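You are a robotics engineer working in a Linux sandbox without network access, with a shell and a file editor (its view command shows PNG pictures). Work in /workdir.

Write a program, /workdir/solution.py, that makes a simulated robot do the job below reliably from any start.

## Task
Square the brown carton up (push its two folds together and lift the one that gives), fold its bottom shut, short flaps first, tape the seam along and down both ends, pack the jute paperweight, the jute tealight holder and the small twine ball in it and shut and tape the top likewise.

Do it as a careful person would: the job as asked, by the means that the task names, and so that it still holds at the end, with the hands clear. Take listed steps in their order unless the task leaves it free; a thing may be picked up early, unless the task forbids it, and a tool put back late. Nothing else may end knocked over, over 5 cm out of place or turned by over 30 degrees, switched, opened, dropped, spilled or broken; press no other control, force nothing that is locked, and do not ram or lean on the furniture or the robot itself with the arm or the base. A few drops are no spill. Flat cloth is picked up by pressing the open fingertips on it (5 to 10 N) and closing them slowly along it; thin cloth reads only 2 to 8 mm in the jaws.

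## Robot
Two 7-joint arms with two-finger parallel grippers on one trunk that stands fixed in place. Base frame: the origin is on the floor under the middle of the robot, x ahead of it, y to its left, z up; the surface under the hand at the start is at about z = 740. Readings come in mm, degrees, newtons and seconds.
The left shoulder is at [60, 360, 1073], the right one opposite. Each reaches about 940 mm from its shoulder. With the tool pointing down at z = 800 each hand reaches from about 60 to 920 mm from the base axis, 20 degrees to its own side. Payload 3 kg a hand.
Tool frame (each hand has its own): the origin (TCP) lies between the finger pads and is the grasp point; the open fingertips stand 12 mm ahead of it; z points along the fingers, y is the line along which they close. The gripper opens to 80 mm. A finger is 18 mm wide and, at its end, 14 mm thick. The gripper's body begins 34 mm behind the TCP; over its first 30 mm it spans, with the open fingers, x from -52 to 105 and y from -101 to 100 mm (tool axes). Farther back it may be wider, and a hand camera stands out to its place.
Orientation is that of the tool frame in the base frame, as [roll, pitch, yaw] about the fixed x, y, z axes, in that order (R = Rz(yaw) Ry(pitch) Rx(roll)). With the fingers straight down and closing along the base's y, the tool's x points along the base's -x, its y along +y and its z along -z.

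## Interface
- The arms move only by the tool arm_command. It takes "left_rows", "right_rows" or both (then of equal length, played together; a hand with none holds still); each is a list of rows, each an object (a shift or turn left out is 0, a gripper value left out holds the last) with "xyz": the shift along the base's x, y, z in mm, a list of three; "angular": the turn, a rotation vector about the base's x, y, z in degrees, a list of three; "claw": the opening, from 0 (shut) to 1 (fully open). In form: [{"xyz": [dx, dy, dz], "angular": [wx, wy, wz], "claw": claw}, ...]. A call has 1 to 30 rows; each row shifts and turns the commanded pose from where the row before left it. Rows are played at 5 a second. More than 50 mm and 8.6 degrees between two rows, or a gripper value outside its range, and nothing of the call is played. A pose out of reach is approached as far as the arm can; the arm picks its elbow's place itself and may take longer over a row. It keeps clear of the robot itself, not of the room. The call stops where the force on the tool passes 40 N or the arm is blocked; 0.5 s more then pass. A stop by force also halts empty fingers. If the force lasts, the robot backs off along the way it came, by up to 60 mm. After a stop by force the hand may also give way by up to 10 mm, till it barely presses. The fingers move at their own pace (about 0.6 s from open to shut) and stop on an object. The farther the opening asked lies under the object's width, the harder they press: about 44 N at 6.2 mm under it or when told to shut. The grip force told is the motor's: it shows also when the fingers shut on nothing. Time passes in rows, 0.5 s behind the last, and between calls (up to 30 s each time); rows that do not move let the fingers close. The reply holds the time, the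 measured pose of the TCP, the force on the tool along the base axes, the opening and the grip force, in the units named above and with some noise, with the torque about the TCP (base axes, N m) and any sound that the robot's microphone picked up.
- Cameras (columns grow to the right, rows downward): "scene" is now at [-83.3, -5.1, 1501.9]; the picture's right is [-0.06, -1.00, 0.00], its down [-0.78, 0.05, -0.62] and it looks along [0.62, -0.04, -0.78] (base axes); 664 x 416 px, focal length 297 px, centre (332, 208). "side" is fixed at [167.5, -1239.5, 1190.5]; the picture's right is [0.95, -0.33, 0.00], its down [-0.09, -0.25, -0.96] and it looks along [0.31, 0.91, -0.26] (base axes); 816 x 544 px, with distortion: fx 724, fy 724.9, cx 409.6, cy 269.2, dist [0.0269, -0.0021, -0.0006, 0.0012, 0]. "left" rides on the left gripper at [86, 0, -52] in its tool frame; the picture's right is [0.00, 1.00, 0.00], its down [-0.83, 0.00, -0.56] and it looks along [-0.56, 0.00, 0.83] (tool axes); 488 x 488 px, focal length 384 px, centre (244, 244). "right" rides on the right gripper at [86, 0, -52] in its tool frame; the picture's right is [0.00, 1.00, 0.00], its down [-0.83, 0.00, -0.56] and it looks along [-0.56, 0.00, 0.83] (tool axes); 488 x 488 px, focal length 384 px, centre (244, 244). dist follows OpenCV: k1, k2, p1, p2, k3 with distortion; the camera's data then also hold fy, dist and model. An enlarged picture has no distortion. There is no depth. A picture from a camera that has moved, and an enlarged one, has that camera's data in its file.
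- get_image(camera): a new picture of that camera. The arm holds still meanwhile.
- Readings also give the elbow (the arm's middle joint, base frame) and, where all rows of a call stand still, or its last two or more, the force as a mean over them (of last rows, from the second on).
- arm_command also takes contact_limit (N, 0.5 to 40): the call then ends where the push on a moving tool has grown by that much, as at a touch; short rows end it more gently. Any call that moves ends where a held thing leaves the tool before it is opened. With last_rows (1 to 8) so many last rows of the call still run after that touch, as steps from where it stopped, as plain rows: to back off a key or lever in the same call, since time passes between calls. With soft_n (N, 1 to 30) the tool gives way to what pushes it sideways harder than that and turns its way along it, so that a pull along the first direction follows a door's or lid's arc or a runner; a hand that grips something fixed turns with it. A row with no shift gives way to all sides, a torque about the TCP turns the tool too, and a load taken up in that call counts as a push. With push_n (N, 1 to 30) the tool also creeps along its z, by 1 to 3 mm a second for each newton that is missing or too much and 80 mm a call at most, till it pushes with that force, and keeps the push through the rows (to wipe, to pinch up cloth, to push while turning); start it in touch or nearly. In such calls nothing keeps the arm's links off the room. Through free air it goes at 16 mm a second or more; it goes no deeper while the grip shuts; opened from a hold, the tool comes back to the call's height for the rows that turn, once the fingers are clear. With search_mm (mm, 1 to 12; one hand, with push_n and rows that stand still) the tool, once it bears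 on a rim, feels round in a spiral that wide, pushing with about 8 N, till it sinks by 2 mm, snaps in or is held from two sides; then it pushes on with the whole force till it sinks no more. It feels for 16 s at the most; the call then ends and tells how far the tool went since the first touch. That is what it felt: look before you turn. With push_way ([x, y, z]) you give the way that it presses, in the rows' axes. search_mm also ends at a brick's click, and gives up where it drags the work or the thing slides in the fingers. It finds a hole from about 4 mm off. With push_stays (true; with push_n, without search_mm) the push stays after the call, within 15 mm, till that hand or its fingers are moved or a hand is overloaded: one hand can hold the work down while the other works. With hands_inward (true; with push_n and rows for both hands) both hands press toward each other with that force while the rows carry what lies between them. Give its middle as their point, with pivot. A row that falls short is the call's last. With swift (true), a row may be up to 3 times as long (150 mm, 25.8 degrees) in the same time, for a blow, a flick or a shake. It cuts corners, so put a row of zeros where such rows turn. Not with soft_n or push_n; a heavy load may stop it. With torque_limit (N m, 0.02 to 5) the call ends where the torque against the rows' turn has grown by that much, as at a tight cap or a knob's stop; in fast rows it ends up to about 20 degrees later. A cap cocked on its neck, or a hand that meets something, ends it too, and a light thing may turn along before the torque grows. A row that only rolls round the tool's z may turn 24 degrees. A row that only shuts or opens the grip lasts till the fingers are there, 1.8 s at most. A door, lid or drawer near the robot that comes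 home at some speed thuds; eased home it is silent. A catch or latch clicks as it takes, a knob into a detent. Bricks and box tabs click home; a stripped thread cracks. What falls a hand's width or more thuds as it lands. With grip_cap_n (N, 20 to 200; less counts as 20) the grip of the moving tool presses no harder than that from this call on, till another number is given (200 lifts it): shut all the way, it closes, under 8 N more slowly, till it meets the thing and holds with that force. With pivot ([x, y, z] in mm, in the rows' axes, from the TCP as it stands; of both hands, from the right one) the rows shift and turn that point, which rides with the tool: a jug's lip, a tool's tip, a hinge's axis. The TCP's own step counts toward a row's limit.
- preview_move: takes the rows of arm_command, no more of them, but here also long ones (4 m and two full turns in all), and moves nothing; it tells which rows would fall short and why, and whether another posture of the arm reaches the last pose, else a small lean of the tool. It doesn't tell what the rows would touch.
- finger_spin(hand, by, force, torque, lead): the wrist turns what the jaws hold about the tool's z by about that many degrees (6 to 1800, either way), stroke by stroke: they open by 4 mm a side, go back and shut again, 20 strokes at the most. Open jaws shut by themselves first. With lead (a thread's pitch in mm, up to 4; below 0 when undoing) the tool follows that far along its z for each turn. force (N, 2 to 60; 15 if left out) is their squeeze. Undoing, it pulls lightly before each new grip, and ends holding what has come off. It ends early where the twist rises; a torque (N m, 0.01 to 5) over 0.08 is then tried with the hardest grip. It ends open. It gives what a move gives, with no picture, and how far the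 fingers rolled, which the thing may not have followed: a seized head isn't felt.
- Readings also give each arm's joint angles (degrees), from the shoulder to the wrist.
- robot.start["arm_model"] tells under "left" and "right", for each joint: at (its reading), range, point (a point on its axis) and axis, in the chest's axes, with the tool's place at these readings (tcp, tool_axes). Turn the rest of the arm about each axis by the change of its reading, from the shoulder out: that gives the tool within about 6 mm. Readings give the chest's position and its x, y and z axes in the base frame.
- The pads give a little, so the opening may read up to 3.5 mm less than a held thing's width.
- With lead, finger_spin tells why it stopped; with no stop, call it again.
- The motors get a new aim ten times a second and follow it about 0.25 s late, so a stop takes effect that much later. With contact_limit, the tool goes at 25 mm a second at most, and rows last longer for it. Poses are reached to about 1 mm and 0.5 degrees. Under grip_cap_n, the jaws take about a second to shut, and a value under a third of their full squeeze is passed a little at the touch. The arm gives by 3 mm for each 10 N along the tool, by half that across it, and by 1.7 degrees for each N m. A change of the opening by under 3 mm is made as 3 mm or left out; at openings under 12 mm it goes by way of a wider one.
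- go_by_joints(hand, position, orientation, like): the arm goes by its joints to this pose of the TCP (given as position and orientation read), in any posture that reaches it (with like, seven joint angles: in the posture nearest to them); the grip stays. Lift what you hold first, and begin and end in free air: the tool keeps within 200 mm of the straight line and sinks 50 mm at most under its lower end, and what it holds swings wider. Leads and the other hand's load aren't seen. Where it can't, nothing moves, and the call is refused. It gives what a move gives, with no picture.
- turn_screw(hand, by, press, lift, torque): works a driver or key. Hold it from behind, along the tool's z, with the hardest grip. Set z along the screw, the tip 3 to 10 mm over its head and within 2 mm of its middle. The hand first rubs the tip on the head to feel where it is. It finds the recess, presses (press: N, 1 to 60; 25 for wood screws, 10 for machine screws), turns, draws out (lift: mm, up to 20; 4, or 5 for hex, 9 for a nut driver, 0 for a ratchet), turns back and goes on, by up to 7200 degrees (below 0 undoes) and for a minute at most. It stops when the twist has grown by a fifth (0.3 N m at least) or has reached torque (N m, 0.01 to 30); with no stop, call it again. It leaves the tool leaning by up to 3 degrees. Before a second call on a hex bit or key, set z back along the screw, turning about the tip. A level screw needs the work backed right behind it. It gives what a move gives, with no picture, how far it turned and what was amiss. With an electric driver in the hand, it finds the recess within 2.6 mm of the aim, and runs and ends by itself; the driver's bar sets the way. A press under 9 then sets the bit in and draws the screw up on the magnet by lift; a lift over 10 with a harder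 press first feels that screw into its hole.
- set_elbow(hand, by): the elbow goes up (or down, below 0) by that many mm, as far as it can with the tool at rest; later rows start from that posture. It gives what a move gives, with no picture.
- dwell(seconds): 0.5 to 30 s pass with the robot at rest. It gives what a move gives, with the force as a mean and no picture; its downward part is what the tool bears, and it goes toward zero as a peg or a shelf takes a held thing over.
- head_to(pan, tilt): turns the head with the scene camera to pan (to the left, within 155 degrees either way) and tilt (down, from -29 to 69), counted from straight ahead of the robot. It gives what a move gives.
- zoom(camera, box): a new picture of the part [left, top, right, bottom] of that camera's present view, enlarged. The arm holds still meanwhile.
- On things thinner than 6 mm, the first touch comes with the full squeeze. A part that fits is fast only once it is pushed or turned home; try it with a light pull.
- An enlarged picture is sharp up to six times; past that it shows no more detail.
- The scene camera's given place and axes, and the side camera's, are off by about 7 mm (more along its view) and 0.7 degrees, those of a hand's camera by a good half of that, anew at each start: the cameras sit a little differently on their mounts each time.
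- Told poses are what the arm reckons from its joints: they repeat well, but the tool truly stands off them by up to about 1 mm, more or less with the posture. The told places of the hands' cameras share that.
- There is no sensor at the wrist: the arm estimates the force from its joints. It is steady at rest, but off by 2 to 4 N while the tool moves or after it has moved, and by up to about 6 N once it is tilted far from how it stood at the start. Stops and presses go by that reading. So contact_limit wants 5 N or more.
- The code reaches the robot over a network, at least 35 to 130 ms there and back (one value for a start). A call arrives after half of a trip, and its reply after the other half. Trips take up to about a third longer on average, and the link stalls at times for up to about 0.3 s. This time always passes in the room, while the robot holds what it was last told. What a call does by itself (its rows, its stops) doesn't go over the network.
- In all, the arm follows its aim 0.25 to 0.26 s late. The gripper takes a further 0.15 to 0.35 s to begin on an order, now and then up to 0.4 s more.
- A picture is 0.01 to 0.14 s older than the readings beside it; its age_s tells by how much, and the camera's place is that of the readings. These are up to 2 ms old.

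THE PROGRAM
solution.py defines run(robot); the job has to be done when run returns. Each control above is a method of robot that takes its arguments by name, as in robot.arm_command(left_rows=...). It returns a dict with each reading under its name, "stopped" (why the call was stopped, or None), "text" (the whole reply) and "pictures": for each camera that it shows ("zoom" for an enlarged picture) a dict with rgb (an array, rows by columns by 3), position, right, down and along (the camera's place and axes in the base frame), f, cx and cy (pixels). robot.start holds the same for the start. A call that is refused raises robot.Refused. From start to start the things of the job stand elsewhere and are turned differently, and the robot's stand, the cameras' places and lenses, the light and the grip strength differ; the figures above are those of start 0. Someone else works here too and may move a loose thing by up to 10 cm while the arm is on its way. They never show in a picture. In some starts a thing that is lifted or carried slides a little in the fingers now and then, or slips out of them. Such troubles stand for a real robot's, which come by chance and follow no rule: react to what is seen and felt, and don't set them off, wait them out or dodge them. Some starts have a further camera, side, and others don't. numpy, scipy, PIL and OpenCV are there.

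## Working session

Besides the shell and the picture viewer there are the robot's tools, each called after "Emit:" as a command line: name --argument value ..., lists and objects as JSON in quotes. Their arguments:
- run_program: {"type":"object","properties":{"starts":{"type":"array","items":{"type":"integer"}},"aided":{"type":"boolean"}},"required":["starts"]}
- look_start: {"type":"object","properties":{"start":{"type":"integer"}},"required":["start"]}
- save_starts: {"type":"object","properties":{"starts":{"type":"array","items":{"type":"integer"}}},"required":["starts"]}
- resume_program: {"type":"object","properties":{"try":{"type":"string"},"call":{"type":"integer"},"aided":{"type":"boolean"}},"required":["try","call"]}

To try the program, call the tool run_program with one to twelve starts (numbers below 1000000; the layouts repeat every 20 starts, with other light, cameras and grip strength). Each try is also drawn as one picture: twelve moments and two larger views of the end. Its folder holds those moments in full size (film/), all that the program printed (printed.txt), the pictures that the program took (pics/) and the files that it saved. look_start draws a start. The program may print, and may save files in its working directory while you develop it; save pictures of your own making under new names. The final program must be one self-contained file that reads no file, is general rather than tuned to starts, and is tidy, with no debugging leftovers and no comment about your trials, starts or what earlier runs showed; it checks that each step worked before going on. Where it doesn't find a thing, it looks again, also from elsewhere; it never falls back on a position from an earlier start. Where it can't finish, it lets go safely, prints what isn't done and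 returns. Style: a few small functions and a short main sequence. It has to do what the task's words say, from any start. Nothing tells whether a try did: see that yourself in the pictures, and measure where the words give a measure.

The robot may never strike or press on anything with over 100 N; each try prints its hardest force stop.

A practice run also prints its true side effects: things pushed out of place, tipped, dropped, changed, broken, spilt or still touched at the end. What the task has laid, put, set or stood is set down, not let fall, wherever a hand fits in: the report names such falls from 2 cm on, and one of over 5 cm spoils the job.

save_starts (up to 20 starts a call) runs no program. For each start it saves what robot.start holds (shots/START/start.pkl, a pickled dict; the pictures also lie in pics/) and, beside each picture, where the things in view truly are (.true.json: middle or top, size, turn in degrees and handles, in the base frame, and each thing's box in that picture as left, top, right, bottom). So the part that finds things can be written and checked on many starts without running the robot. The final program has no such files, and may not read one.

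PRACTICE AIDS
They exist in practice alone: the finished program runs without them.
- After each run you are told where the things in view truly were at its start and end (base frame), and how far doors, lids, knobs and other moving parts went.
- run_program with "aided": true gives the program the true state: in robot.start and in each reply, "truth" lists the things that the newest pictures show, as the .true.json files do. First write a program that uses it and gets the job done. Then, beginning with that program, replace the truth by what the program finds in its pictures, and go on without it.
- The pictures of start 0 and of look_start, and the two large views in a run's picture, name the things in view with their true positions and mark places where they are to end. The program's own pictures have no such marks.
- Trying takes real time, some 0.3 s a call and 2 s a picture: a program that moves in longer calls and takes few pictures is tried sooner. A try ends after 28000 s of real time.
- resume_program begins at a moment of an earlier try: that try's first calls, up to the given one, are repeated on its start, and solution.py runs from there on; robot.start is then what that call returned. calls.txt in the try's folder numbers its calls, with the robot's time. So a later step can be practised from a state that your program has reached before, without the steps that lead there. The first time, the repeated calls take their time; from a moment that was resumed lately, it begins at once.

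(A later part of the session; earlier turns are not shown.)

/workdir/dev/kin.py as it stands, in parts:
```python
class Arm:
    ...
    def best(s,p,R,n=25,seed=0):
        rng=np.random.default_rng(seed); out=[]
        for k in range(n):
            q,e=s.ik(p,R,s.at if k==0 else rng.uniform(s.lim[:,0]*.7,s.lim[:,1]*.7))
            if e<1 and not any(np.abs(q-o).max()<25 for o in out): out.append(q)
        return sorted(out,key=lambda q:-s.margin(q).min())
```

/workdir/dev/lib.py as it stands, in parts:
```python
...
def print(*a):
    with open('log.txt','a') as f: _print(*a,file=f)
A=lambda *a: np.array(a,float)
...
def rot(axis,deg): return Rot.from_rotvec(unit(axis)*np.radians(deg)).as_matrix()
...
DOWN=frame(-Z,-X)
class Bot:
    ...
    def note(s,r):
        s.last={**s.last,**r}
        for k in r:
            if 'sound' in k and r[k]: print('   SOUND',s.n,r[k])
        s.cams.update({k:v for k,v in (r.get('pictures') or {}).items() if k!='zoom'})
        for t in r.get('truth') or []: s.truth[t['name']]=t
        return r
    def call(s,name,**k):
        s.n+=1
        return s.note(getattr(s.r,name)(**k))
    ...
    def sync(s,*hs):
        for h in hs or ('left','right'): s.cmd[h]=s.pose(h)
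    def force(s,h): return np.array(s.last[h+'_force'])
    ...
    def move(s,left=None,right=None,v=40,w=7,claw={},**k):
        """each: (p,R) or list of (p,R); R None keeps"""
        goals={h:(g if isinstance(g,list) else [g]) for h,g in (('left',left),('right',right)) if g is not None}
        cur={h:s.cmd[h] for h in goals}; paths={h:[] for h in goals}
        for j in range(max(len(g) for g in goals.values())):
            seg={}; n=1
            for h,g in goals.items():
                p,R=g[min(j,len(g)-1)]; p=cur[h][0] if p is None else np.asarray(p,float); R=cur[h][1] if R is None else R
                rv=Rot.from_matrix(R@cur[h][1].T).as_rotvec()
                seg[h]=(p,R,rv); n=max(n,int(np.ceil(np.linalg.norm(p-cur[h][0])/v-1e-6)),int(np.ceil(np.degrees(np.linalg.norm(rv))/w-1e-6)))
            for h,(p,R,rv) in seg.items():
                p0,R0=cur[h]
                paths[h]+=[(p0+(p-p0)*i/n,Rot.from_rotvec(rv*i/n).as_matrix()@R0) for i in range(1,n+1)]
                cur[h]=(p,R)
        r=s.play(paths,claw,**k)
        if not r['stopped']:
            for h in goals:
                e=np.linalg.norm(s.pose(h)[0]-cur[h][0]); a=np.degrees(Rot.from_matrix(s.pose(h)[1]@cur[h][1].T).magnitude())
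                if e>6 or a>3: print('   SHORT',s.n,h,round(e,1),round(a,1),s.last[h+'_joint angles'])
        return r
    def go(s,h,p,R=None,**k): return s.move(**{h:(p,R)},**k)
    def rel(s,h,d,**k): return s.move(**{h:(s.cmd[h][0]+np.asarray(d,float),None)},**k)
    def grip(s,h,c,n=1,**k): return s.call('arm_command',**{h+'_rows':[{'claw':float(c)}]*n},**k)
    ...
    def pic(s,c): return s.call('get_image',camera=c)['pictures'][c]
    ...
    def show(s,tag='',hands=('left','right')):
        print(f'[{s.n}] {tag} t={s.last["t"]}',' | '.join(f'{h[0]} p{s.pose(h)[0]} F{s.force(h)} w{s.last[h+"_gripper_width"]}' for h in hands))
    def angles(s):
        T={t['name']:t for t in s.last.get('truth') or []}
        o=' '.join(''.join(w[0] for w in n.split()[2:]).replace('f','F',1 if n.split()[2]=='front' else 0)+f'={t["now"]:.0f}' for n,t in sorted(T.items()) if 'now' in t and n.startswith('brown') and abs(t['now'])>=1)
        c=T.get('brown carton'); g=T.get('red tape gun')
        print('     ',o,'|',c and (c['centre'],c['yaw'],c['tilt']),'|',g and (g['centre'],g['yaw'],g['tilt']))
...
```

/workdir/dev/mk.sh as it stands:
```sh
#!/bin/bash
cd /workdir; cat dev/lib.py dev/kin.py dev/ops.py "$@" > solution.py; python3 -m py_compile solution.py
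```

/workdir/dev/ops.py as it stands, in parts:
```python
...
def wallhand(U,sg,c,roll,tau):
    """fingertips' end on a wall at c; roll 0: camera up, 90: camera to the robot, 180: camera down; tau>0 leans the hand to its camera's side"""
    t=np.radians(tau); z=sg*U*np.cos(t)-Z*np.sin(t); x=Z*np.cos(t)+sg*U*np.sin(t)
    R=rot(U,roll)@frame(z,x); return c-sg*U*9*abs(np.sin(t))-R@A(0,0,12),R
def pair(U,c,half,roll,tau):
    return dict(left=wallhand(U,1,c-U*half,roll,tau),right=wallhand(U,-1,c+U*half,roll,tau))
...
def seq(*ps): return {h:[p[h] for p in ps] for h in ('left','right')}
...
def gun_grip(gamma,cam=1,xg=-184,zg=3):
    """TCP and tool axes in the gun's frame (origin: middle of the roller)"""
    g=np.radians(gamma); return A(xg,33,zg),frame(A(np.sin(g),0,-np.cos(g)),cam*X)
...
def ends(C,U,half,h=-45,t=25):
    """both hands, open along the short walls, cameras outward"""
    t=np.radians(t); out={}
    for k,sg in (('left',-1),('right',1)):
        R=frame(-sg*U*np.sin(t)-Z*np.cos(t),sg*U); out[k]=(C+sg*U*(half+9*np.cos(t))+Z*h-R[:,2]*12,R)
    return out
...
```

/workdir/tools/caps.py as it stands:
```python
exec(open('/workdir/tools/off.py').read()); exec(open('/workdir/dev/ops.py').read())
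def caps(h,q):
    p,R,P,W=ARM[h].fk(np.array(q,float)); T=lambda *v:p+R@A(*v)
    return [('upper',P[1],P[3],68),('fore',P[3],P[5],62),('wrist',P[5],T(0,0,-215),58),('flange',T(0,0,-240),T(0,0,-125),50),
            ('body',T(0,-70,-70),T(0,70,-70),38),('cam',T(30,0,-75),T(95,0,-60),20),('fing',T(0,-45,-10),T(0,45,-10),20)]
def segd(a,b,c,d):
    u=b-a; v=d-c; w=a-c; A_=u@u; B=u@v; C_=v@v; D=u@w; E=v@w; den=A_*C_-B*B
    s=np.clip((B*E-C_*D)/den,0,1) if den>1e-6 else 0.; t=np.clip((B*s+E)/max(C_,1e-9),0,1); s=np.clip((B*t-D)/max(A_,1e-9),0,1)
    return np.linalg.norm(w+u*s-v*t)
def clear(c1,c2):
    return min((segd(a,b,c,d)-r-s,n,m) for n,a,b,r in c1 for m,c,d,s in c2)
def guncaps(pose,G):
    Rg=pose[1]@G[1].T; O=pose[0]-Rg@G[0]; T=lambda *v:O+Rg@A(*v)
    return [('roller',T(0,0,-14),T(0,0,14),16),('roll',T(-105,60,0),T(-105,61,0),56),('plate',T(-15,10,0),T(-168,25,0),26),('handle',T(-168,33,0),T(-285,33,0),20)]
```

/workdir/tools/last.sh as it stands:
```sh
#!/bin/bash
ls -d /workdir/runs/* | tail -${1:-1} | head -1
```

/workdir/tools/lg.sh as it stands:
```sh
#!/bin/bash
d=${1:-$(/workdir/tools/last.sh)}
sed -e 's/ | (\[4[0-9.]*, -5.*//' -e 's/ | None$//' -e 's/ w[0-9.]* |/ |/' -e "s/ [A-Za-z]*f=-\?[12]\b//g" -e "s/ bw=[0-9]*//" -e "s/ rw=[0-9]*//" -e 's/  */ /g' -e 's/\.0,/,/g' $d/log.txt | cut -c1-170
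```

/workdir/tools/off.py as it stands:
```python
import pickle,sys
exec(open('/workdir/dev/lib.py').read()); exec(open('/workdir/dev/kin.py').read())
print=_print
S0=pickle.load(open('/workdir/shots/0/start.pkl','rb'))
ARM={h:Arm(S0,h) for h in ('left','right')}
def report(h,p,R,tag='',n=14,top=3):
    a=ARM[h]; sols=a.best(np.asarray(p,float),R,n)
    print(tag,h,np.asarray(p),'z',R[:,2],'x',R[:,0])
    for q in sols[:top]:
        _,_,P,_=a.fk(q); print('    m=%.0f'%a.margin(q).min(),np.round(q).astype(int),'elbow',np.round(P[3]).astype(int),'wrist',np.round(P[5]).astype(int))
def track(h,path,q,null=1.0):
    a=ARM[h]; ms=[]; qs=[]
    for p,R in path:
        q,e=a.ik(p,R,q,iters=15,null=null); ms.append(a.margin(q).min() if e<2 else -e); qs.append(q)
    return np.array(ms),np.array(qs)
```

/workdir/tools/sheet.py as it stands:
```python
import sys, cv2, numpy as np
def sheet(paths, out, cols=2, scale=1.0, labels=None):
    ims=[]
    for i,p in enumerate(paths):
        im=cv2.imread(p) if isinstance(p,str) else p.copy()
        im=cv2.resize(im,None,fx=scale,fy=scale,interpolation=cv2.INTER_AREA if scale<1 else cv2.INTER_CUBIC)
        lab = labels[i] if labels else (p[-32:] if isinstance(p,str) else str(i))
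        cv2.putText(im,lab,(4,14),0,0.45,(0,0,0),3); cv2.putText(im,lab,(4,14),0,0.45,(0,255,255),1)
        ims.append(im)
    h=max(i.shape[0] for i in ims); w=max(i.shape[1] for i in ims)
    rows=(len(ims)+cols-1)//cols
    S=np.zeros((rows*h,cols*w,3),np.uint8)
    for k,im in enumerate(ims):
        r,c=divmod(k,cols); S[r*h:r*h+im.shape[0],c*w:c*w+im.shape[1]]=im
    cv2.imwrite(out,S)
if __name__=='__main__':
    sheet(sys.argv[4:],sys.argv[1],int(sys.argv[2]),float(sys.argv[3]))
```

View /workdir/view/a.png

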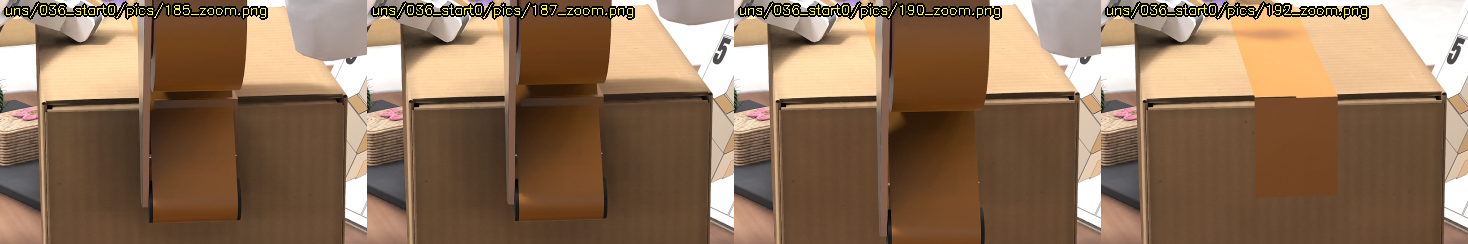

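```bash
cd /workdir
sed -i "s/        for k in r:\$/        if 'heard' in r.get('text',''): print('   HEARD',s.n,r['text'].split('heard:')[1][:60].split(chr(10))[0])/; /if 'sound' in k/d" dev/lib.py
cat > /tmp/t.py <<'EOF'
exec(open('/workdir/tools/caps.py').read())
import sys
def flip(C,U,sg,d=1,t0=28,t1=30,hg=-62):
    out=[]
    for roll in np.linspace(180,0,19):
        s=(180-roll)/180; tau=-t0*np.cos(np.pi*s) if s<.5 else -t1*np.cos(np.pi*s)
        z=np.interp(s,[0,.15,.75,1],[927+hg,925,925,740-hg])
        out.append(wallhand(U,-sg,A(C[0],C[1],z)+sg*U*120,d*roll,tau))
    return out
for x,y,az in ((400,-200,270),(450,-160,270),(500,-198,257.5),(525,-250,270),(610,-220,270)):
  U=rot(Z,az)@X
  for d in (1,-1):
    o=[]
    for h,sg in (('left',-1),('right',1)):
        P=flip(A(x,y),U,sg,d); res=[]
        for q in ARM[h].best(*P[0],n=8)[:3]:
            m,qs=track(h,P,q); low=min(min(a[2],b[2])-r for q in qs for n,a,b,r in caps(h,q)[:4])
            res.append((round(m.min()),round(low),np.round(q).astype(int).tolist(),np.round(qs[-1]).astype(int).tolist()))
        o.append(max(res) if res else None)
    print(x,d,'cam at 90:',np.round(flip(A(x,y),U,1,d)[9][1][:,0]),*o); sys.stdout.flush()
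EOF
python3 /tmp/t.py
```

```text
400 1 cam at 90: [-1.  0.  0.] (22, 821, [58, 18, -15, 138, 119, 51, -153], [21, 29, 21, 132, 119, 40, 14]) (15, 820, [-10, 8, -11, 152, 62, 72, -161], [-3, 20, -15, 149, 68, 69, 11])
400 -1 cam at 90: [ 1. -0.  0.] (-88, 779, [-26, 61, 55, 142, -45, -23, -41], [-33, 86, 58, 121, -133, 1, -151]) (-324, 801, [-10, 8, -11, 152, 62, 72, -161], [-132, 99, 58, 151, -71, 68, -209])
450 1 cam at 90: [-1.  0.  0.] (30, 821, [47, 19, -13, 135, 110, 54, -151], [17, 30, 17, 131, 109, 43, 19]) (20, 820, [37, 18, -49, 146, 75, 80, -161], [22, 26, -32, 143, 79, 76, 13])
450 -1 cam at 90: [ 1. -0.  0.] (-57, 777, [-41, 70, 63, 142, -32, -9, -62], [-37, 80, 53, 127, -87, -6, -197]) (-290, 806, [86, -50, -106, 152, 18, 36, -124], [64, -99, -119, 145, -71, 58, -209])
500 1 cam at 90: [-1.  0. -0.] (51, 821, [28, 32, 3, 114, 87, 56, -140], [19, 40, 14, 111, 83, 48, 36]) (19, 820, [39, 21, -56, 147, 84, 81, -159], [16, 25, -31, 143, 86, 73, 15])
500 -1 cam at 90: [ 1. -0. -0.] (-501, 867, [28, 32, 3, 114, 87, 56, -140], [95, 99, -90, 116, 164, 131, -209]) (-244, 808, [92, -31, -111, 150, 54, 41, -145], [61, -99, -121, 146, -74, 50, -209])
525 1 cam at 90: [-1.  0.  0.] (34, 821, [32, 32, 7, 113, 103, 43, -142], [14, 44, 28, 109, 97, 31, 30]) (38, 820, [8, 27, -31, 127, 66, 86, -157], [-3, 33, -19, 125, 66, 78, 20])
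525 -1 cam at 90: [ 1. -0.  0.] (-178, 779, [-25, 75, 65, 121, -24, -2, -64], [-3, 73, 40, 85, -126, -27, -132]) (-340, 828, [8, 27, -31, 127, 66, 86, -157], [-111, 99, 72, 129, -63, 67, -209])
610 1 cam at 90: [-1.  0.  0.] (47, 821, [20, 39, 12, 102, 89, 44, -135], [16, 48, 19, 98, 86, 38, 42]) (50, 821, [-1, 33, -17, 114, 68, 82, -148], [-8, 39, -7, 111, 66, 75, 29])
610 -1 cam at 90: [ 1. -0.  0.] (-109, 836, [-20, 64, 62, 108, 34, 13, -111], [-32, 99, 75, 100, -70, 24, -209]) (-314, 857, [-1, 33, -17, 114, 68, 82, -148], [-93, 99, 78, 116, -61, 62, -209])
```

```bash
cd /workdir && cat > dev/e26.py <<'EOF'
def run(robot):
    b=Bot(robot)
    J=lambda:print(b.last['left_joint angles'],b.last['right_joint angles'])
    C=A(500,-198,927); U=rot(Z,-102.5)@X; V=np.cross(Z,U)
    O=A(623.5,-617,769); G=gun_grip(14,-1,-182,4); p=O+G[0]; R=G[1]
    b.move(right=[(p+Z*150,R),(p+Z*15,R)]); b.go('right',p,R,v=4); b.call('dwell',seconds=.5); b.show('down',['right']); b.grip('right',.55); b.rel('right',Z*200); b.angles(); J()
    b.rel('left',Z*30-V*20); b.call('dwell',seconds=.5); b.sync(); b.rel('left',Z*60-V*20-U*100)
    b.move(**ends(C,U,260,120,0),claw={'left':.5,'right':.5}); J(); b.angles(); b.pic('scene')
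    def at(s,half=119.5,C=C,U=U,dz=0):
        tau=-(35 if s<.5 else 28)*np.cos(np.pi*s); z=np.interp(s,[0,.15,.75,1],[872,925,925,795])+dz
        return pair(U,A(C[0],C[1],z),half,180*(1-s),tau)
    b.move(**at(0,170,dz=50)); b.move(**at(0,135)); J(); b.sync(); b.pic('side')
    b.move(**at(0),v=4); b.call('dwell',seconds=.5); b.show('squeeze'); b.angles()
    b.move(**at(0,dz=40),v=10); b.show('lift'); b.angles(); b.call('dwell',seconds=3); b.angles(); b.pic('side')
    C2=A(480,-200,0)
    for s0 in (.05,.3,.55):
        b.move(**seq(*[at(s,C=C+(C2-C)*min(1,2*s),U=rot(Z,-102.5+12.5*min(1,2*s))@X) for s in np.linspace(s0+.05,s0+.25,5)]),v=20); b.show(s0+.25); b.angles(); b.pic('side')
    b.move(**seq(*[at(s,C=C2,U=-Y,dz=8) for s in (.85,.9,.95,1)]),v=20); b.show(1); b.angles(); J()
    b.move(**at(1,C=C2,U=-Y),v=3); b.show(1); b.angles(); b.pic('side')
    b.move(**at(1,140,C=C2,U=-Y),v=5); b.move(**at(1,190,C=C2,U=-Y,dz=100)); b.angles(); b.move(**ends(C2+Z*927,-Y,260,120,0)); J(); b.pic('scene')
EOF
dev/mk.sh dev/e26.py
```

```text
(no output)
```

Emit:
resume_program --try "036_start0" --call 158 --aided true

```text
start 0: the program ran to its end; ended at 397 s after 31 calls; force stops 0; side effects: none; picture: runs/037_start0/film.png
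truly, at the start (base frame, mm): brown carton middle [547.0, -151.0, 742.0], turned -83.0 degrees; jute paperweight middle [496.0, 182.0, 765.0], turned 20.0 degrees; brown carton inside top [503.0, -156.0, 828.0], turned -83.0 degrees; jute tealight holder middle [530.0, 88.0, 769.0], turned 20.0 degrees; small twine ball middle [462.0, 276.0, 770.0], turned 20.0 degrees; brown carton back bottom flap middle [474.0, -330.0, 752.0], turned to 0.0 degrees (shut 90.0, open 0.0); brown carton back wall middle [568.0, -319.0, 752.0], turned to 178.0 degrees (shut 90.0, open 0.0); brown carton right bottom flap middle [482.0, -365.0, 745.0], turned to -0.0 degrees (shut 90.0, open 0.0); brown carton right wall middle [572.0, -354.0, 745.0], turned to 2.0 degrees (shut 90.0, open 0.0); project board middle [496.0, 182.0, 744.0], turned 20.0 degrees; brown carton front bottom flap middle [454.0, -162.0, 742.0], turned to 0.0 degrees (shut 90.0, open 0.0); brown carton back top flap middle [661.0, -308.0, 752.0], turned to 0.0 degrees (shut 90.0, open 0.0); brown carton left bottom flap middle [454.0, -126.0, 749.0], turned to 0.0 degrees (shut 90.0, open 0.0); brown carton left wall middle [543.0, -116.0, 749.0], turned to 2.0 degrees (shut 90.0, open 0.0); brown carton right top flap middle [661.0, -343.0, 745.0], turned to -0.0 degrees (shut 90.0, open 0.0); brown carton front top flap middle [640.0, -139.0, 742.0], turned to 0.0 degrees (shut 90.0, open 0.0)
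truly, at the end (base frame, mm): brown carton middle [378.0, -201.0, 876.0], turned -89.0 degrees; jute paperweight middle [496.0, 182.0, 765.0], turned 20.0 degrees; brown carton inside top [465.0, -198.0, 921.0], turned -89.0 degrees; jute tealight holder middle [530.0, 87.0, 769.0], turned 20.0 degrees; small twine ball middle [462.0, 276.0, 770.0], turned 20.0 degrees; brown carton right wall middle [468.0, -322.0, 876.0], turned to 88.7 degrees (shut 90.0, open 0.0); brown carton left wall middle [462.0, -79.0, 876.0], turned to 88.7 degrees (shut 90.0, open 0.0); brown carton right bottom flap middle [468.0, -279.0, 923.0], turned to 90.0 degrees (shut 90.0, open 0.0); brown carton left bottom flap middle [463.0, -122.0, 923.0], turned to 90.0 degrees (shut 90.0, open 0.0); brown carton right top flap middle [468.0, -321.0, 787.0], turned to 1.4 degrees (shut 90.0, open 0.0); brown carton left top flap middle [462.0, -80.0, 787.0], turned to 1.4 degrees (shut 90.0, open 0.0); brown carton back bottom flap middle [509.0, -201.0, 927.0], turned to 90.2 degrees (shut 90.0, open 0.0); red tape gun middle [482.0, -568.0, 769.0], turned 0.0 degrees; brown carton front bottom flap middle [422.0, -200.0, 927.0], turned to 90.2 degrees (shut 90.0, open 0.0); brown carton back wall middle [552.0, -200.0, 876.0], turned to 91.3 degrees (shut 90.0, open 0.0); project board middle [496.0, 182.0, 744.0], turned 20.0 degrees
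truly, parts that move: brown carton back bottom flap turns from 90 (shut) to 0 (open) degrees: 0 at the start, 0 to 90.3 on the way, 90.2 at the end; brown carton back wall turns from 90 (shut) to 0 (open) degrees: 178 at the start, 91.3 to 178 on the way, 91.3 at the end; brown carton right bottom flap turns from 90 (shut) to 0 (open) degrees: -0 at the start, -0 to 90 on the way, 90 at the end; brown carton right wall turns from 90 (shut) to 0 (open) degrees: 2 at the start, 2 to 88.7 on the way, 88.7 at the end; brown carton front bottom flap turns from 90 (shut) to 0 (open) degrees: 0 at the start, 0 to 90.3 on the way, 90.2 at the end; brown carton back top flap turns from 90 (shut) to 0 (open) degrees: 0 at the start, -1.4 to 1.9 on the way, 1.5 at the end; brown carton left bottom flap turns from 90 (shut) to 0 (open) degrees: 0 at the start, 0 to 90 on the way, 90 at the end; brown carton left wall turns from 90 (shut) to 0 (open) degrees: 2 at the start, 2 to 88.7 on the way, 88.7 at the end
```

```bash
cd /workdir && tools/lg.sh; d=$(tools/last.sh); python3 tools/sheet.py view/a.png 4 0.48 $(ls $d/pics/*side.png | tail -6) $(ls $d/pics/*scene.png | tail -2)
```

```text
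[3] down t=355.6 r p[ 440.9 -584.6 771.4] F[ 0.1 1.2 -3.4] w22.0
 bbf=90 Fbf=90 lw=89 rbf=90 | ([415, -178, 876.0], -102, 90)
[39.5, 19.6, 15.4, 121.2, -131.7, 29.9, -37.6] [-30.4, -13.2, -0.7, 153.6, 14.8, 28.4, -43.4]
 RESYNC 6 left [-1. 1.3 -9. ] t: 359.9 left_position: [426.6, -152.6, 963.2] left_orientation: [179.9, -60.2, -31.7] left_force: [1.7, -0.5, -2.2] left_wrist_torque: [-0.
 SHORT 6 left 9.1 0.8 [40.1, 14.8, 15.7, 124.6, -127.2, 28.5, -40.5]
[27.3, 5.9, 3.4, 112.8, -0.3, 61.2, -71.6] [-16.3, -26.6, 1.5, 147.3, 0.6, 59.2, -92.7]
 bbf=90 Fbf=90 lw=89 rbf=90 | ([415, -178, 876.0], -102, 90)
[20, 29.1, 12.5, 115.7, 76.4, 47, -133.8] [1.2, 7.1, -17.2, 148.9, 72.1, 61.6, -152.2]
[15] squeeze t=373.1 l p[531.1 -62.4 879.2] F[ 0.1 12. -3. ] | r p[ 470.8 -332.7 879.9] F[-3.3 -8.4 -0.8] w40.0
 bbf=90 Fbf=90 lbf=90 lw=89 rbf=90 | ([415, -179, 876.0], -101, 90)
[16] lift t=374.5 l p[530.8 -62. 919.5] F[ 1.6 12.2 -1.4] | r p[ 470.9 -332.4 919.9] F[-2.9 -9.4 -2.3] w40.0
 bbf=90 Fbf=90 lbf=90 lw=89 rbf=90 | ([415, -179, 876.0], -101, 90)
 bbf=90 Fbf=90 lbf=90 lw=89 rbf=90 | ([415, -179, 876.0], -101, 90)
[19] 0.3 t=381.0 l p[505.4 -61.9 929.7] F[ 1.8 12.7 1.1] | r p[ 480.5 -336.5 930.4] F[-1.5 -4.8 4. ] w39.5
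 bbf=90 Fbf=90 lbf=90 lw=89 rbf=90 | ([410, -189, 876.0], -95, 90)
[21] 0.55 t=383.7 l p[478.6 -63.9 924.7] F[ 1.1 11.8 -2.9] | r p[ 479.6 -336.4 926.1] F[-1.2 -6.4 -0.3] w40.0
 bbf=90 Fbf=90 lbf=90 lw=89 rbf=90 | ([386, -197, 877.0], -91, 90)
 SHORT 23 right 6.3 0.5 [-1.2, 11.8, -20.7, 145.6, 78, 80, -15.5]
[23] 0.8 t=386.3 l p[476.6 -62.6 903.3] F[-1.1 11. -1.8] | r p[ 478. -339.1 906.4] F[-1.2 -9.6 0.9] w40.0
 bbf=90 Fbf=90 lbf=90 lw=89 rbf=90 | ([376, -200, 876.0], -89, 90)
[25] 1 t=388.6 l p[479.6 -62.5 808.8] F[-0.3 8.1 -2.9] | r p[ 480.3 -336.7 810.1] F[-0.2 -4.1 -0.9] w40.0
 bbf=90 Fbf=90 lbf=90 lw=89 rbf=90 rtf=4 | ([378, -200, 876.0], -89, 90)
[10.3, 36.7, 27.1, 122, 105.4, 37.2, 21.0] [1.7, 27.7, -18.7, 135.2, 70.6, 75.7, 15.9]
[26] 1 t=389.8 l p[478.8 -63.7 801.2] F[-1. 6.4 -1.9] | r p[ 480.5 -336. 800.7] F[ 0. -2.7 -0.2] w40.0
 bbf=90 Fbf=90 lbf=90 lw=89 rbf=90 rtf=5 | ([378, -200, 876.0], -89, 90)
 bbf=90 Fbf=90 lbf=90 lw=89 rbf=90 | ([378, -201, 876.0], -89, 90)
 RESYNC 30 left [ -0.8 -26.4 -67. ] t: 397.3 left_position: [479.2, 42.6, 992.0] left_orientation: [147.8, -19.1, 27.9] left_force: [0.5, -0.3, -1.4] left_wrist_torque: [
 RESYNC 30 right [ 0.9 30.3 -74. ] t: 397.3 left_position: [479.2, 42.6, 992.0] left_orientation: [147.8, -19.1, 27.9] left_force: [0.5, -0.3, -1.4] left_wrist_torque: [-
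 SHORT 30 left 72.0 76.0 [26.8, 6.3, 16.6, 122.6, 155.5, -16, 86.4]
 SHORT 30 right 80.0 84.0 [-43.6, -19.9, 26.6, 156.3, 74.6, 42.2, 119.0]
[26.8, 6.3, 16.6, 122.6, 155.5, -16, 86.4] [-43.6, -19.9, 26.6, 156.3, 74.6, 42.2, 119.0]
```

View /workdir/view/a.png

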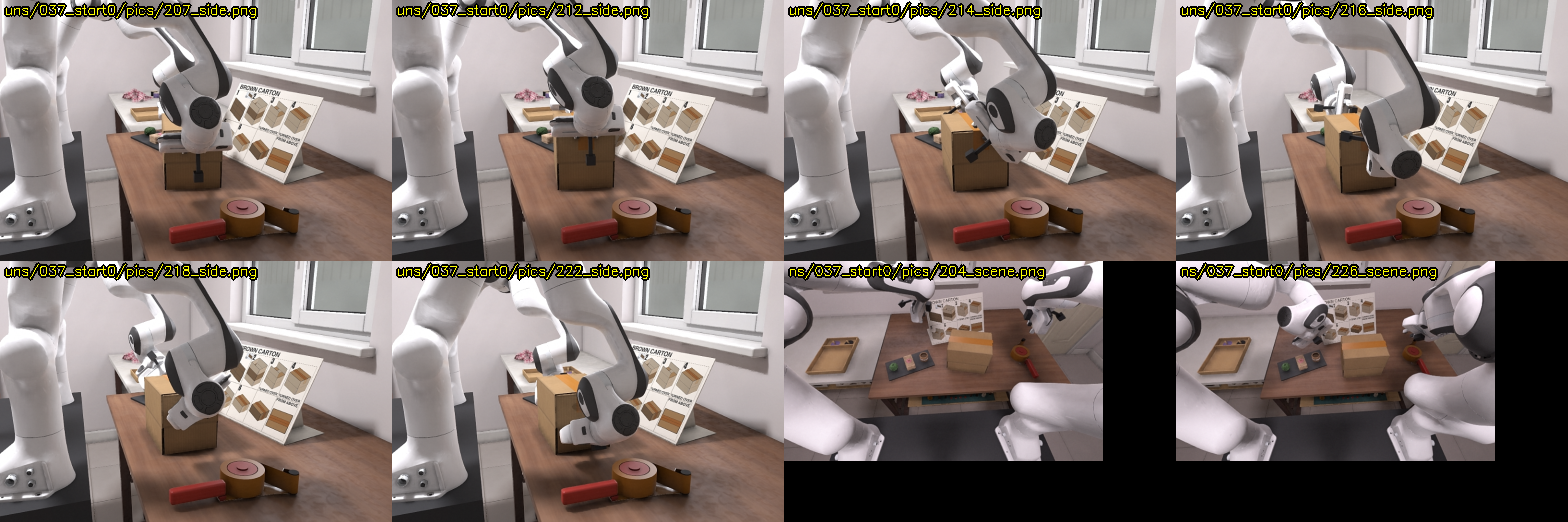

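```bash
cd /workdir
cat > dev/e27.py <<'EOF'
def run(robot):
    b=Bot(robot)
    C=A(500,-198,927); U=rot(Z,-101.5)@X; V=np.cross(Z,U)
    def at(half,z,tau,yaw=0):
        P=pair(U,A(C[0],C[1],z),half,180,tau)
        return {h:(p,rot(Z,yaw)@R) for h,(p,R) in P.items()}
    def test(tag,tau,halves,claw,z=878,yaw=0):
        b.move(**at(135,z,tau,yaw),claw={'left':claw,'right':claw}); b.call('dwell',seconds=.5); b.sync()
        for half in halves:
            b.move(**at(half,z,tau,yaw),v=4); b.move(**at(half,z+15,tau,yaw),v=4); b.call('dwell',seconds=2)
            print(tag,half,b.force('left'),b.force('right'),b.truth['brown carton']['centre'],b.truth['brown carton']['tilt'])
            b.move(**at(half,z,tau,yaw),v=4)
        b.move(**at(135,z,tau,yaw),v=8)
    test('t35',-35,(117,114),.5)
    test('t10',-10,(120,117),.5)
    test('flat',0,(120,117),.5)
    test('flat shut',0,(120,117),0)
    b.pic('left')
EOF
dev/mk.sh dev/e27.py; sed -n 168,174p runs/037_start0/calls.txt
```

```text
168 367.1 s get_image
169 369.5 s arm_command
170 370.6 s arm_command
171 370.7 s get_image
172 372.1 s arm_command
173 373.1 s dwell
174 374.5 s arm_command
```

Emit:
resume_program --try "037_start0" --call 171 --aided true

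```text
start 0: the program ran to its end; ended at 436 s after 45 calls; force stops 0; side effects: none; picture: runs/038_start0/film.png
truly, at the start (base frame, mm): brown carton middle [547.0, -151.0, 742.0], turned -83.0 degrees; jute paperweight middle [496.0, 182.0, 765.0], turned 20.0 degrees; brown carton inside top [503.0, -156.0, 828.0], turned -83.0 degrees; jute tealight holder middle [530.0, 88.0, 769.0], turned 20.0 degrees; small twine ball middle [462.0, 276.0, 770.0], turned 20.0 degrees; brown carton back bottom flap middle [474.0, -330.0, 752.0], turned to 0.0 degrees (shut 90.0, open 0.0); brown carton back wall middle [568.0, -319.0, 752.0], turned to 178.0 degrees (shut 90.0, open 0.0); brown carton right bottom flap middle [482.0, -365.0, 745.0], turned to -0.0 degrees (shut 90.0, open 0.0); brown carton right wall middle [572.0, -354.0, 745.0], turned to 2.0 degrees (shut 90.0, open 0.0); project board middle [496.0, 182.0, 744.0], turned 20.0 degrees; brown carton front bottom flap middle [454.0, -162.0, 742.0], turned to 0.0 degrees (shut 90.0, open 0.0); brown carton back top flap middle [661.0, -308.0, 752.0], turned to 0.0 degrees (shut 90.0, open 0.0); brown carton left bottom flap middle [454.0, -126.0, 749.0], turned to 0.0 degrees (shut 90.0, open 0.0); brown carton left wall middle [543.0, -116.0, 749.0], turned to 2.0 degrees (shut 90.0, open 0.0); brown carton right top flap middle [661.0, -343.0, 745.0], turned to -0.0 degrees (shut 90.0, open 0.0); brown carton front top flap middle [640.0, -139.0, 742.0], turned to 0.0 degrees (shut 90.0, open 0.0)
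truly, at the end (base frame, mm): brown carton middle [415.0, -181.0, 876.0], turned -100.0 degrees; jute paperweight middle [496.0, 182.0, 765.0], turned 20.0 degrees; brown carton inside top [500.0, -197.0, 921.0], turned -100.0 degrees; jute tealight holder middle [530.0, 87.0, 769.0], turned 20.0 degrees; small twine ball middle [462.0, 276.0, 770.0], turned 20.0 degrees; brown carton right wall middle [478.0, -318.0, 876.0], turned to 88.7 degrees (shut 90.0, open 0.0); brown carton left wall middle [522.0, -79.0, 876.0], turned to 88.7 degrees (shut 90.0, open 0.0); brown carton left bottom flap middle [514.0, -121.0, 923.0], turned to 89.9 degrees (shut 90.0, open 0.0); brown carton right bottom flap middle [487.0, -276.0, 923.0], turned to 89.9 degrees (shut 90.0, open 0.0); brown carton right top flap middle [478.0, -318.0, 787.0], turned to -0.0 degrees (shut 90.0, open 0.0); brown carton left top flap middle [522.0, -79.0, 787.0], turned to 0.0 degrees (shut 90.0, open 0.0); brown carton back bottom flap middle [543.0, -208.0, 927.0], turned to 90.1 degrees (shut 90.0, open 0.0); brown carton front bottom flap middle [458.0, -189.0, 927.0], turned to 90.1 degrees (shut 90.0, open 0.0); brown carton back wall middle [585.0, -216.0, 876.0], turned to 91.3 degrees (shut 90.0, open 0.0); brown carton back top flap middle [585.0, -216.0, 783.0], turned to 0.8 degrees (shut 90.0, open 0.0); brown carton front top flap middle [415.0, -181.0, 783.0], turned to 0.2 degrees (shut 90.0, open 0.0)
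truly, parts that move: brown carton back bottom flap turns from 90 (shut) to 0 (open) degrees: 0 at the start, 0 to 90.2 on the way, 90.1 at the end; brown carton back wall turns from 90 (shut) to 0 (open) degrees: 178 at the start, 91.3 to 178 on the way, 91.3 at the end; brown carton right bottom flap turns from 90 (shut) to 0 (open) degrees: -0 at the start, -0 to 90 on the way, 89.9 at the end; brown carton right wall turns from 90 (shut) to 0 (open) degrees: 2 at the start, 2 to 88.7 on the way, 88.7 at the end; brown carton front bottom flap turns from 90 (shut) to 0 (open) degrees: 0 at the start, 0 to 90.3 on the way, 90.1 at the end; brown carton back top flap turns from 90 (shut) to 0 (open) degrees: 0 at the start, 0 to 1.7 on the way, 0.8 at the end; brown carton left bottom flap turns from 90 (shut) to 0 (open) degrees: 0 at the start, 0 to 89.9 on the way, 89.9 at the end; brown carton left wall turns from 90 (shut) to 0 (open) degrees: 2 at the start, 2 to 88.7 on the way, 88.7 at the end
```

```bash
cd /workdir && tools/lg.sh
```

```text
 SHORT 3 left 7.6 0.1 [20.6, 28.6, 13.3, 115.8, 77.6, 45.5, -133.0]
 SHORT 4 left 7.8 0.1 [20.5, 26.8, 13.3, 116.3, 76.8, 46, -131.4]
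t35 117 [ 1.1 15.2 -1.8] [ -3. -11.4 -1.1] [414, -180, 876.0] 90
 SHORT 6 left 7.4 0.1 [20.4, 28.7, 13.5, 115.7, 77.6, 45.4, -133.1]
 SHORT 6 right 6.3 0.1 [1.9, 6.7, -16.2, 148.1, 72.2, 61.5, -150.8]
 SHORT 7 left 10.8 0.2 [20.4, 28.7, 13.5, 115.7, 77.6, 45.3, -133.0]
 SHORT 7 right 8.4 0.3 [1.9, 6.7, -16.1, 148, 72.4, 61.3, -150.7]
 SHORT 8 left 10.8 0.3 [20.4, 26.8, 13.5, 116.3, 76.7, 45.8, -131.4]
 SHORT 8 right 8.8 0.3 [1.9, 4, -16.2, 148.6, 70.6, 61.4, -148.3]
t35 114 [ 2.6 20.3 -3. ] [ -4.5 -17.4 -1.7] [414, -180, 876.0] 90
 SHORT 10 left 10.9 0.2 [20.3, 28.7, 13.7, 115.7, 77.5, 45.3, -133.0]
 SHORT 10 right 8.7 0.3 [1.8, 6.7, -16, 148, 72.3, 61.3, -150.7]
t10 120 [-0.5 10.2 -4.1] [-1.5 -6.9 -2.8] [415, -180, 890.0] 90
 SHORT 18 left 7.2 0.3 [11.2, 37.2, 16.6, 113.8, 91.6, 66.5, -150.4]
 SHORT 18 right 6.4 0.3 [-7.5, 21.2, -15.8, 141.9, 78.7, 88.8, -163.9]
 SHORT 19 left 7.6 0.2 [11, 35.3, 16.8, 114.7, 91.6, 66.4, -149.2]
 SHORT 19 right 6.3 0.2 [-7.4, 18.6, -16, 142.7, 78.1, 88.7, -162.1]
t10 117 [-0.4 16.3 -3.3] [ -3. -11.4 -2.6] [416, -180, 891.0] 90
 SHORT 21 left 6.7 0.3 [11.1, 37.3, 16.7, 113.7, 91.5, 66.5, -150.3]
 SHORT 21 right 7.1 0.3 [-7.7, 21.2, -15.7, 141.8, 78.7, 88.8, -163.8]
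flat 120 [ 0.5 11.9 -4.7] [-1.9 -6. -3.4] [415, -180, 890.0] 90
 SHORT 29 left 7.1 0.2 [7.7, 42.5, 18.5, 111.7, 93.4, 74.7, -154.2]
 SHORT 29 right 6.8 0.4 [-12, 27.9, -13.5, 138.7, 79.7, 98.8, -167.2]
 SHORT 30 left 7.7 0.0 [7.4, 40.5, 18.9, 112.9, 93.7, 74.5, -153.4]
 SHORT 30 right 6.2 0.5 [-11.9, 25.3, -13.7, 139.9, 79.4, 98.6, -165.7]
flat 117 [ 1.5 18.2 -4.4] [ -3.9 -12. -3.9] [416, -180, 890.0] 90
 SHORT 32 left 7.4 0.1 [7.6, 42.4, 18.6, 111.8, 93.4, 74.6, -154.3]
 SHORT 32 right 6.5 0.4 [-12.2, 28, -13.3, 138.7, 79.7, 98.7, -167.2]
flat shut 120 [ 1.3 10. -4.5] [-2.6 -6.8 -2.7] [416, -181, 891.0] 90
 SHORT 40 left 7.1 0.4 [7.4, 42.4, 19, 111.9, 93.6, 74.1, -154.4]
 SHORT 40 right 6.7 0.4 [-12.7, 28.1, -12.8, 138.5, 79.4, 98.6, -167.7]
 SHORT 41 left 7.4 0.3 [7, 40.4, 19.4, 113, 93.9, 73.9, -153.5]
 SHORT 41 right 6.7 0.2 [-12.6, 25.4, -13, 139.7, 79.1, 98.5, -166.2]
flat shut 117 [ 2.3 17.3 -3.2] [ -3.2 -11.5 -2.9] [417, -180, 891.0] 90
 SHORT 43 left 6.8 0.3 [7.3, 42.5, 19.1, 111.9, 93.6, 74, -154.5]
 SHORT 43 right 7.2 0.4 [-12.9, 28.1, -12.6, 138.5, 79.3, 98.6, -167.8]
```

```bash
cd /workdir
sed -i "s/if e>6 or a>3: print/if e>6+.4*np.linalg.norm(s.force(h)) or a>4: print/" dev/lib.py
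cat > dev/e27.py <<'EOF'
def run(robot):
    b=Bot(robot)
    C=A(500,-198,927); U=rot(Z,-101.5)@X; V=np.cross(Z,U)
    def at(half,z,tau): return pair(U,A(C[0],C[1],z),half,180,tau)
    for tau in (-28,-24,-20,-16,16,22):
        z=880 if tau<0 else 895
        b.move(**at(132,z,tau)); b.call('dwell',seconds=.5); b.sync()
        b.move(**seq(at(119.5,z,tau),at(119.5,z+15,tau)),v=4); b.call('dwell',seconds=2)
        print(tau,b.force('left'),b.force('right'),b.truth['brown carton']['centre'])
        b.move(**seq(at(119.5,z,tau),at(132,z,tau)),v=4)
    def at(s,half=119,C=C,U=U,dz=0):
        tau=-13*np.cos(np.pi*s); z=np.interp(s,[0,.15,.75,1],[857,925,925,810])+dz
        return pair(U,A(C[0],C[1],z),half,180*(1-s),tau)
    b.move(**at(0,132)); b.call('dwell',seconds=.5); b.sync(); b.pic('side')
    b.move(**at(0),v=4); b.move(**at(0,dz=40),v=10); b.show('lift'); b.angles()
    C2=A(480,-200,0)
    for s0 in (.05,.3,.55):
        b.move(**seq(*[at(s,C=C+(C2-C)*min(1,2*s),U=rot(Z,-101.5+11.5*min(1,2*s))@X) for s in np.linspace(s0+.05,s0+.25,5)]),v=20); b.show(s0+.25); b.angles(); b.pic('side')
    b.move(**seq(*[at(s,C=C2,U=-Y,dz=8) for s in (.85,.9,.95,1)]),v=20); b.show(1); b.angles()
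    b.move(**at(1,C=C2,U=-Y),v=3); b.show(1); b.angles(); b.pic('side')
    b.move(**at(1,135,C=C2,U=-Y),v=5); b.move(**at(1,170,C=C2,U=-Y,dz=130)); b.angles()
    b.move(left=(A(430,150,1050),DOWN),right=(A(430,-520,1050),DOWN)); b.pic('scene'); b.pic('side'); print(b.last['left_joint angles'],b.last['right_joint angles'])
EOF
dev/mk.sh dev/e27.py
```

```text
(no output)
```

Emit:
resume_program --try "037_start0" --call 171 --aided true

```text
start 0: the program ran to its end; ended at 449 s after 49 calls; force stops 0; side effects: none; picture: runs/039_start0/film.png
truly, at the start (base frame, mm): brown carton middle [547.0, -151.0, 742.0], turned -83.0 degrees; jute paperweight middle [496.0, 182.0, 765.0], turned 20.0 degrees; brown carton inside top [503.0, -156.0, 828.0], turned -83.0 degrees; jute tealight holder middle [530.0, 88.0, 769.0], turned 20.0 degrees; small twine ball middle [462.0, 276.0, 770.0], turned 20.0 degrees; brown carton back bottom flap middle [474.0, -330.0, 752.0], turned to 0.0 degrees (shut 90.0, open 0.0); brown carton back wall middle [568.0, -319.0, 752.0], turned to 178.0 degrees (shut 90.0, open 0.0); brown carton right bottom flap middle [482.0, -365.0, 745.0], turned to -0.0 degrees (shut 90.0, open 0.0); brown carton right wall middle [572.0, -354.0, 745.0], turned to 2.0 degrees (shut 90.0, open 0.0); project board middle [496.0, 182.0, 744.0], turned 20.0 degrees; brown carton front bottom flap middle [454.0, -162.0, 742.0], turned to 0.0 degrees (shut 90.0, open 0.0); brown carton back top flap middle [661.0, -308.0, 752.0], turned to 0.0 degrees (shut 90.0, open 0.0); brown carton left bottom flap middle [454.0, -126.0, 749.0], turned to 0.0 degrees (shut 90.0, open 0.0); brown carton left wall middle [543.0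, -116.0, 749.0], turned to 2.0 degrees (shut 90.0, open 0.0); brown carton right top flap middle [661.0, -343.0, 745.0], turned to -0.0 degrees (shut 90.0, open 0.0); brown carton front top flap middle [640.0, -139.0, 742.0], turned to 0.0 degrees (shut 90.0, open 0.0)
truly, at the end (base frame, mm): brown carton middle [566.0, -200.0, 792.0], turned -91.0 degrees; jute paperweight middle [496.0, 182.0, 765.0], turned 20.0 degrees; jute tealight holder middle [530.0, 88.0, 769.0], turned 20.0 degrees; small twine ball middle [462.0, 276.0, 770.0], turned 20.0 degrees; brown carton right top flap middle [477.0, -322.0, 882.0], turned to -0.0 degrees (shut 90.0, open 0.0); brown carton left top flap middle [481.0, -79.0, 882.0], turned to 0.0 degrees (shut 90.0, open 0.0); red tape gun middle [490.0, -568.0, 769.0], turned 0.0 degrees; project board middle [496.0, 182.0, 744.0], turned 20.0 degrees; brown carton right wall middle [477.0, -322.0, 792.0], turned to 88.7 degrees (shut 90.0, open 0.0); brown carton left wall middle [481.0, -79.0, 792.0], turned to 88.7 degrees (shut 90.0, open 0.0); brown carton back top flap middle [393.0, -201.0, 886.0], turned to 1.2 degrees (shut 90.0, open 0.0); brown carton front top flap middle [566.0, -200.0, 886.0], turned to 0.4 degrees (shut 90.0, open 0.0); brown carton right bottom flap middle [477.0, -279.0, 746.0], turned to 89.9 degrees (shut 90.0, open 0.0); brown carton left bottom flap middle [481.0, -122.0, 746.0], turned to 89.9 degrees (shut 90.0, open 0.0); brown carton back wall middle [392.0, -201.0, 792.0], turned to 91.3 degrees (shut 90.0, open 0.0); brown carton back bottom flap middle [436.0, -202.0, 742.0], turned to 90.1 degrees (shut 90.0, open 0.0)
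truly, parts that move: brown carton back bottom flap turns from 90 (shut) to 0 (open) degrees: 0 at the start, 0 to 90.2 on the way, 90.1 at the end; brown carton back wall turns from 90 (shut) to 0 (open) degrees: 178 at the start, 91.3 to 178 on the way, 91.3 at the end; brown carton right bottom flap turns from 90 (shut) to 0 (open) degrees: -0 at the start, -0 to 90 on the way, 89.9 at the end; brown carton right wall turns from 90 (shut) to 0 (open) degrees: 2 at the start, 2 to 88.7 on the way, 88.7 at the end; brown carton front bottom flap turns from 90 (shut) to 0 (open) degrees: 0 at the start, 0 to 90.3 on the way, 90.2 at the end; brown carton back top flap turns from 90 (shut) to 0 (open) degrees: 0 at the start, 0 to 1.3 on the way, 1.2 at the end; brown carton left bottom flap turns from 90 (shut) to 0 (open) degrees: 0 at the start, 0 to 90 on the way, 89.9 at the end; brown carton left wall turns from 90 (shut) to 0 (open) degrees: 2 at the start, 2 to 88.7 on the way, 88.7 at the end
```

```bash
cd /workdir && tools/lg.sh; d=$(tools/last.sh); python3 tools/sheet.py view/a.png 3 0.55 $(ls $d/pics/*side.png | tail -6)
```

```text
-28 [ 1. 12.2 -2.3] [-2.6 -8.9 -0.9] [418, -181, 876.0]
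-24 [ 1. 10.1 -3.4] [-2.8 -7.3 -2.7] [418, -181, 876.0]
-20 [ 0.7 11.4 -3.7] [-3.1 -8.7 -3.1] [418, -180, 876.0]
-16 [ 0.3 11.3 -2.6] [-3. -7.1 -2.1] [418, -181, 892.0]
16 [-0.2 13. -4.2] [-2.6 -7.9 -2.8] [417, -180, 890.0]
 STOP 26 stopped in row 1 (right hand): the arm was blocked (hand on something outside); the commanded pose is now the 
 STOP 28 stopped in row 2 (right hand): the arm was blocked (hand on something outside); the commanded pose is now the 
22 [-1.8 2. -1.8] [-0.5 1.9 -2.1] [416, -181, 876.0]
 STOP 30 stopped in row 4 (right hand): the arm was blocked (hand on something outside); the commanded pose is now the 
[35] lift t=429.9 l p[528.3 -63.4 898.4] F[ 1.3 13.3 -4.2] | r p[ 473.7 -332.5 898.3] F[-1.8 -8.7 -3.6] w40.0
 bbf=90 Fbf=90 lbf=90 lw=89 rbf=90 | ([417, -181, 916.0], -101, 90)
[36] 0.3 t=432.6 l p[500.4 -63.4 924.3] F[ 0.9 12.5 -1.7] | r p[ 480.1 -336. 924.9] F[-1.1 -9.1 -2. ] w40.2
 bbf=90 Fbf=90 lbf=90 lw=89 rbf=90 | ([455, -196, 1005.0], -94, 144)
[38] 0.55 t=435.3 l p[480. -64.3 923.4] F[ 0.7 13.1 -3.7] | r p[ 480.5 -336.5 923. ] F[-1. -9.8 -3.4] w40.2
 bbf=90 Fbf=90 lbf=90 lw=89 rbf=90 | ([514, -200, 1005.0], -90, 171)
[40] 0.8 t=437.9 l p[479.5 -62.6 902.3] F[ 1.2 13.1 -1.8] | r p[ 478.7 -336.9 902.8] F[-2.1 -9.9 -0.4] w40.2
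 bbf=90 Fbf=90 lbf=90 lw=89 rbf=90 | ([562, -199, 934.0], -91, 126)
[42] 1 t=440.3 l p[481.2 -62.8 818.9] F[ 0.7 13.1 -4.1] | r p[ 480.6 -337.7 819.8] F[-0.7 -9.6 0.1] w40.0
 bbf=90 Fbf=90 lbf=90 lw=89 rbf=90 | ([566, -200, 796.0], -91, 90)
[43] 1 t=441.5 l p[480.9 -62.7 814.2] F[-1.8 14.6 6. ] | r p[ 480.5 -337.7 814.6] F[-1.9 -9. 8.3] w40.2
 bbf=90 Fbf=90 lbf=90 lw=89 rbf=90 | ([566, -200, 792.0], -91, 90)
 bbf=90 Fbf=90 lbf=90 lw=89 rbf=90 | ([566, -200, 792.0], -91, 90)
[-2.8, -22.9, 30.9, 142.8, 13.6, 57.9, 18.5] [0.4, -25.5, -22.7, 146.2, -11, 58.1, -14.4]
```

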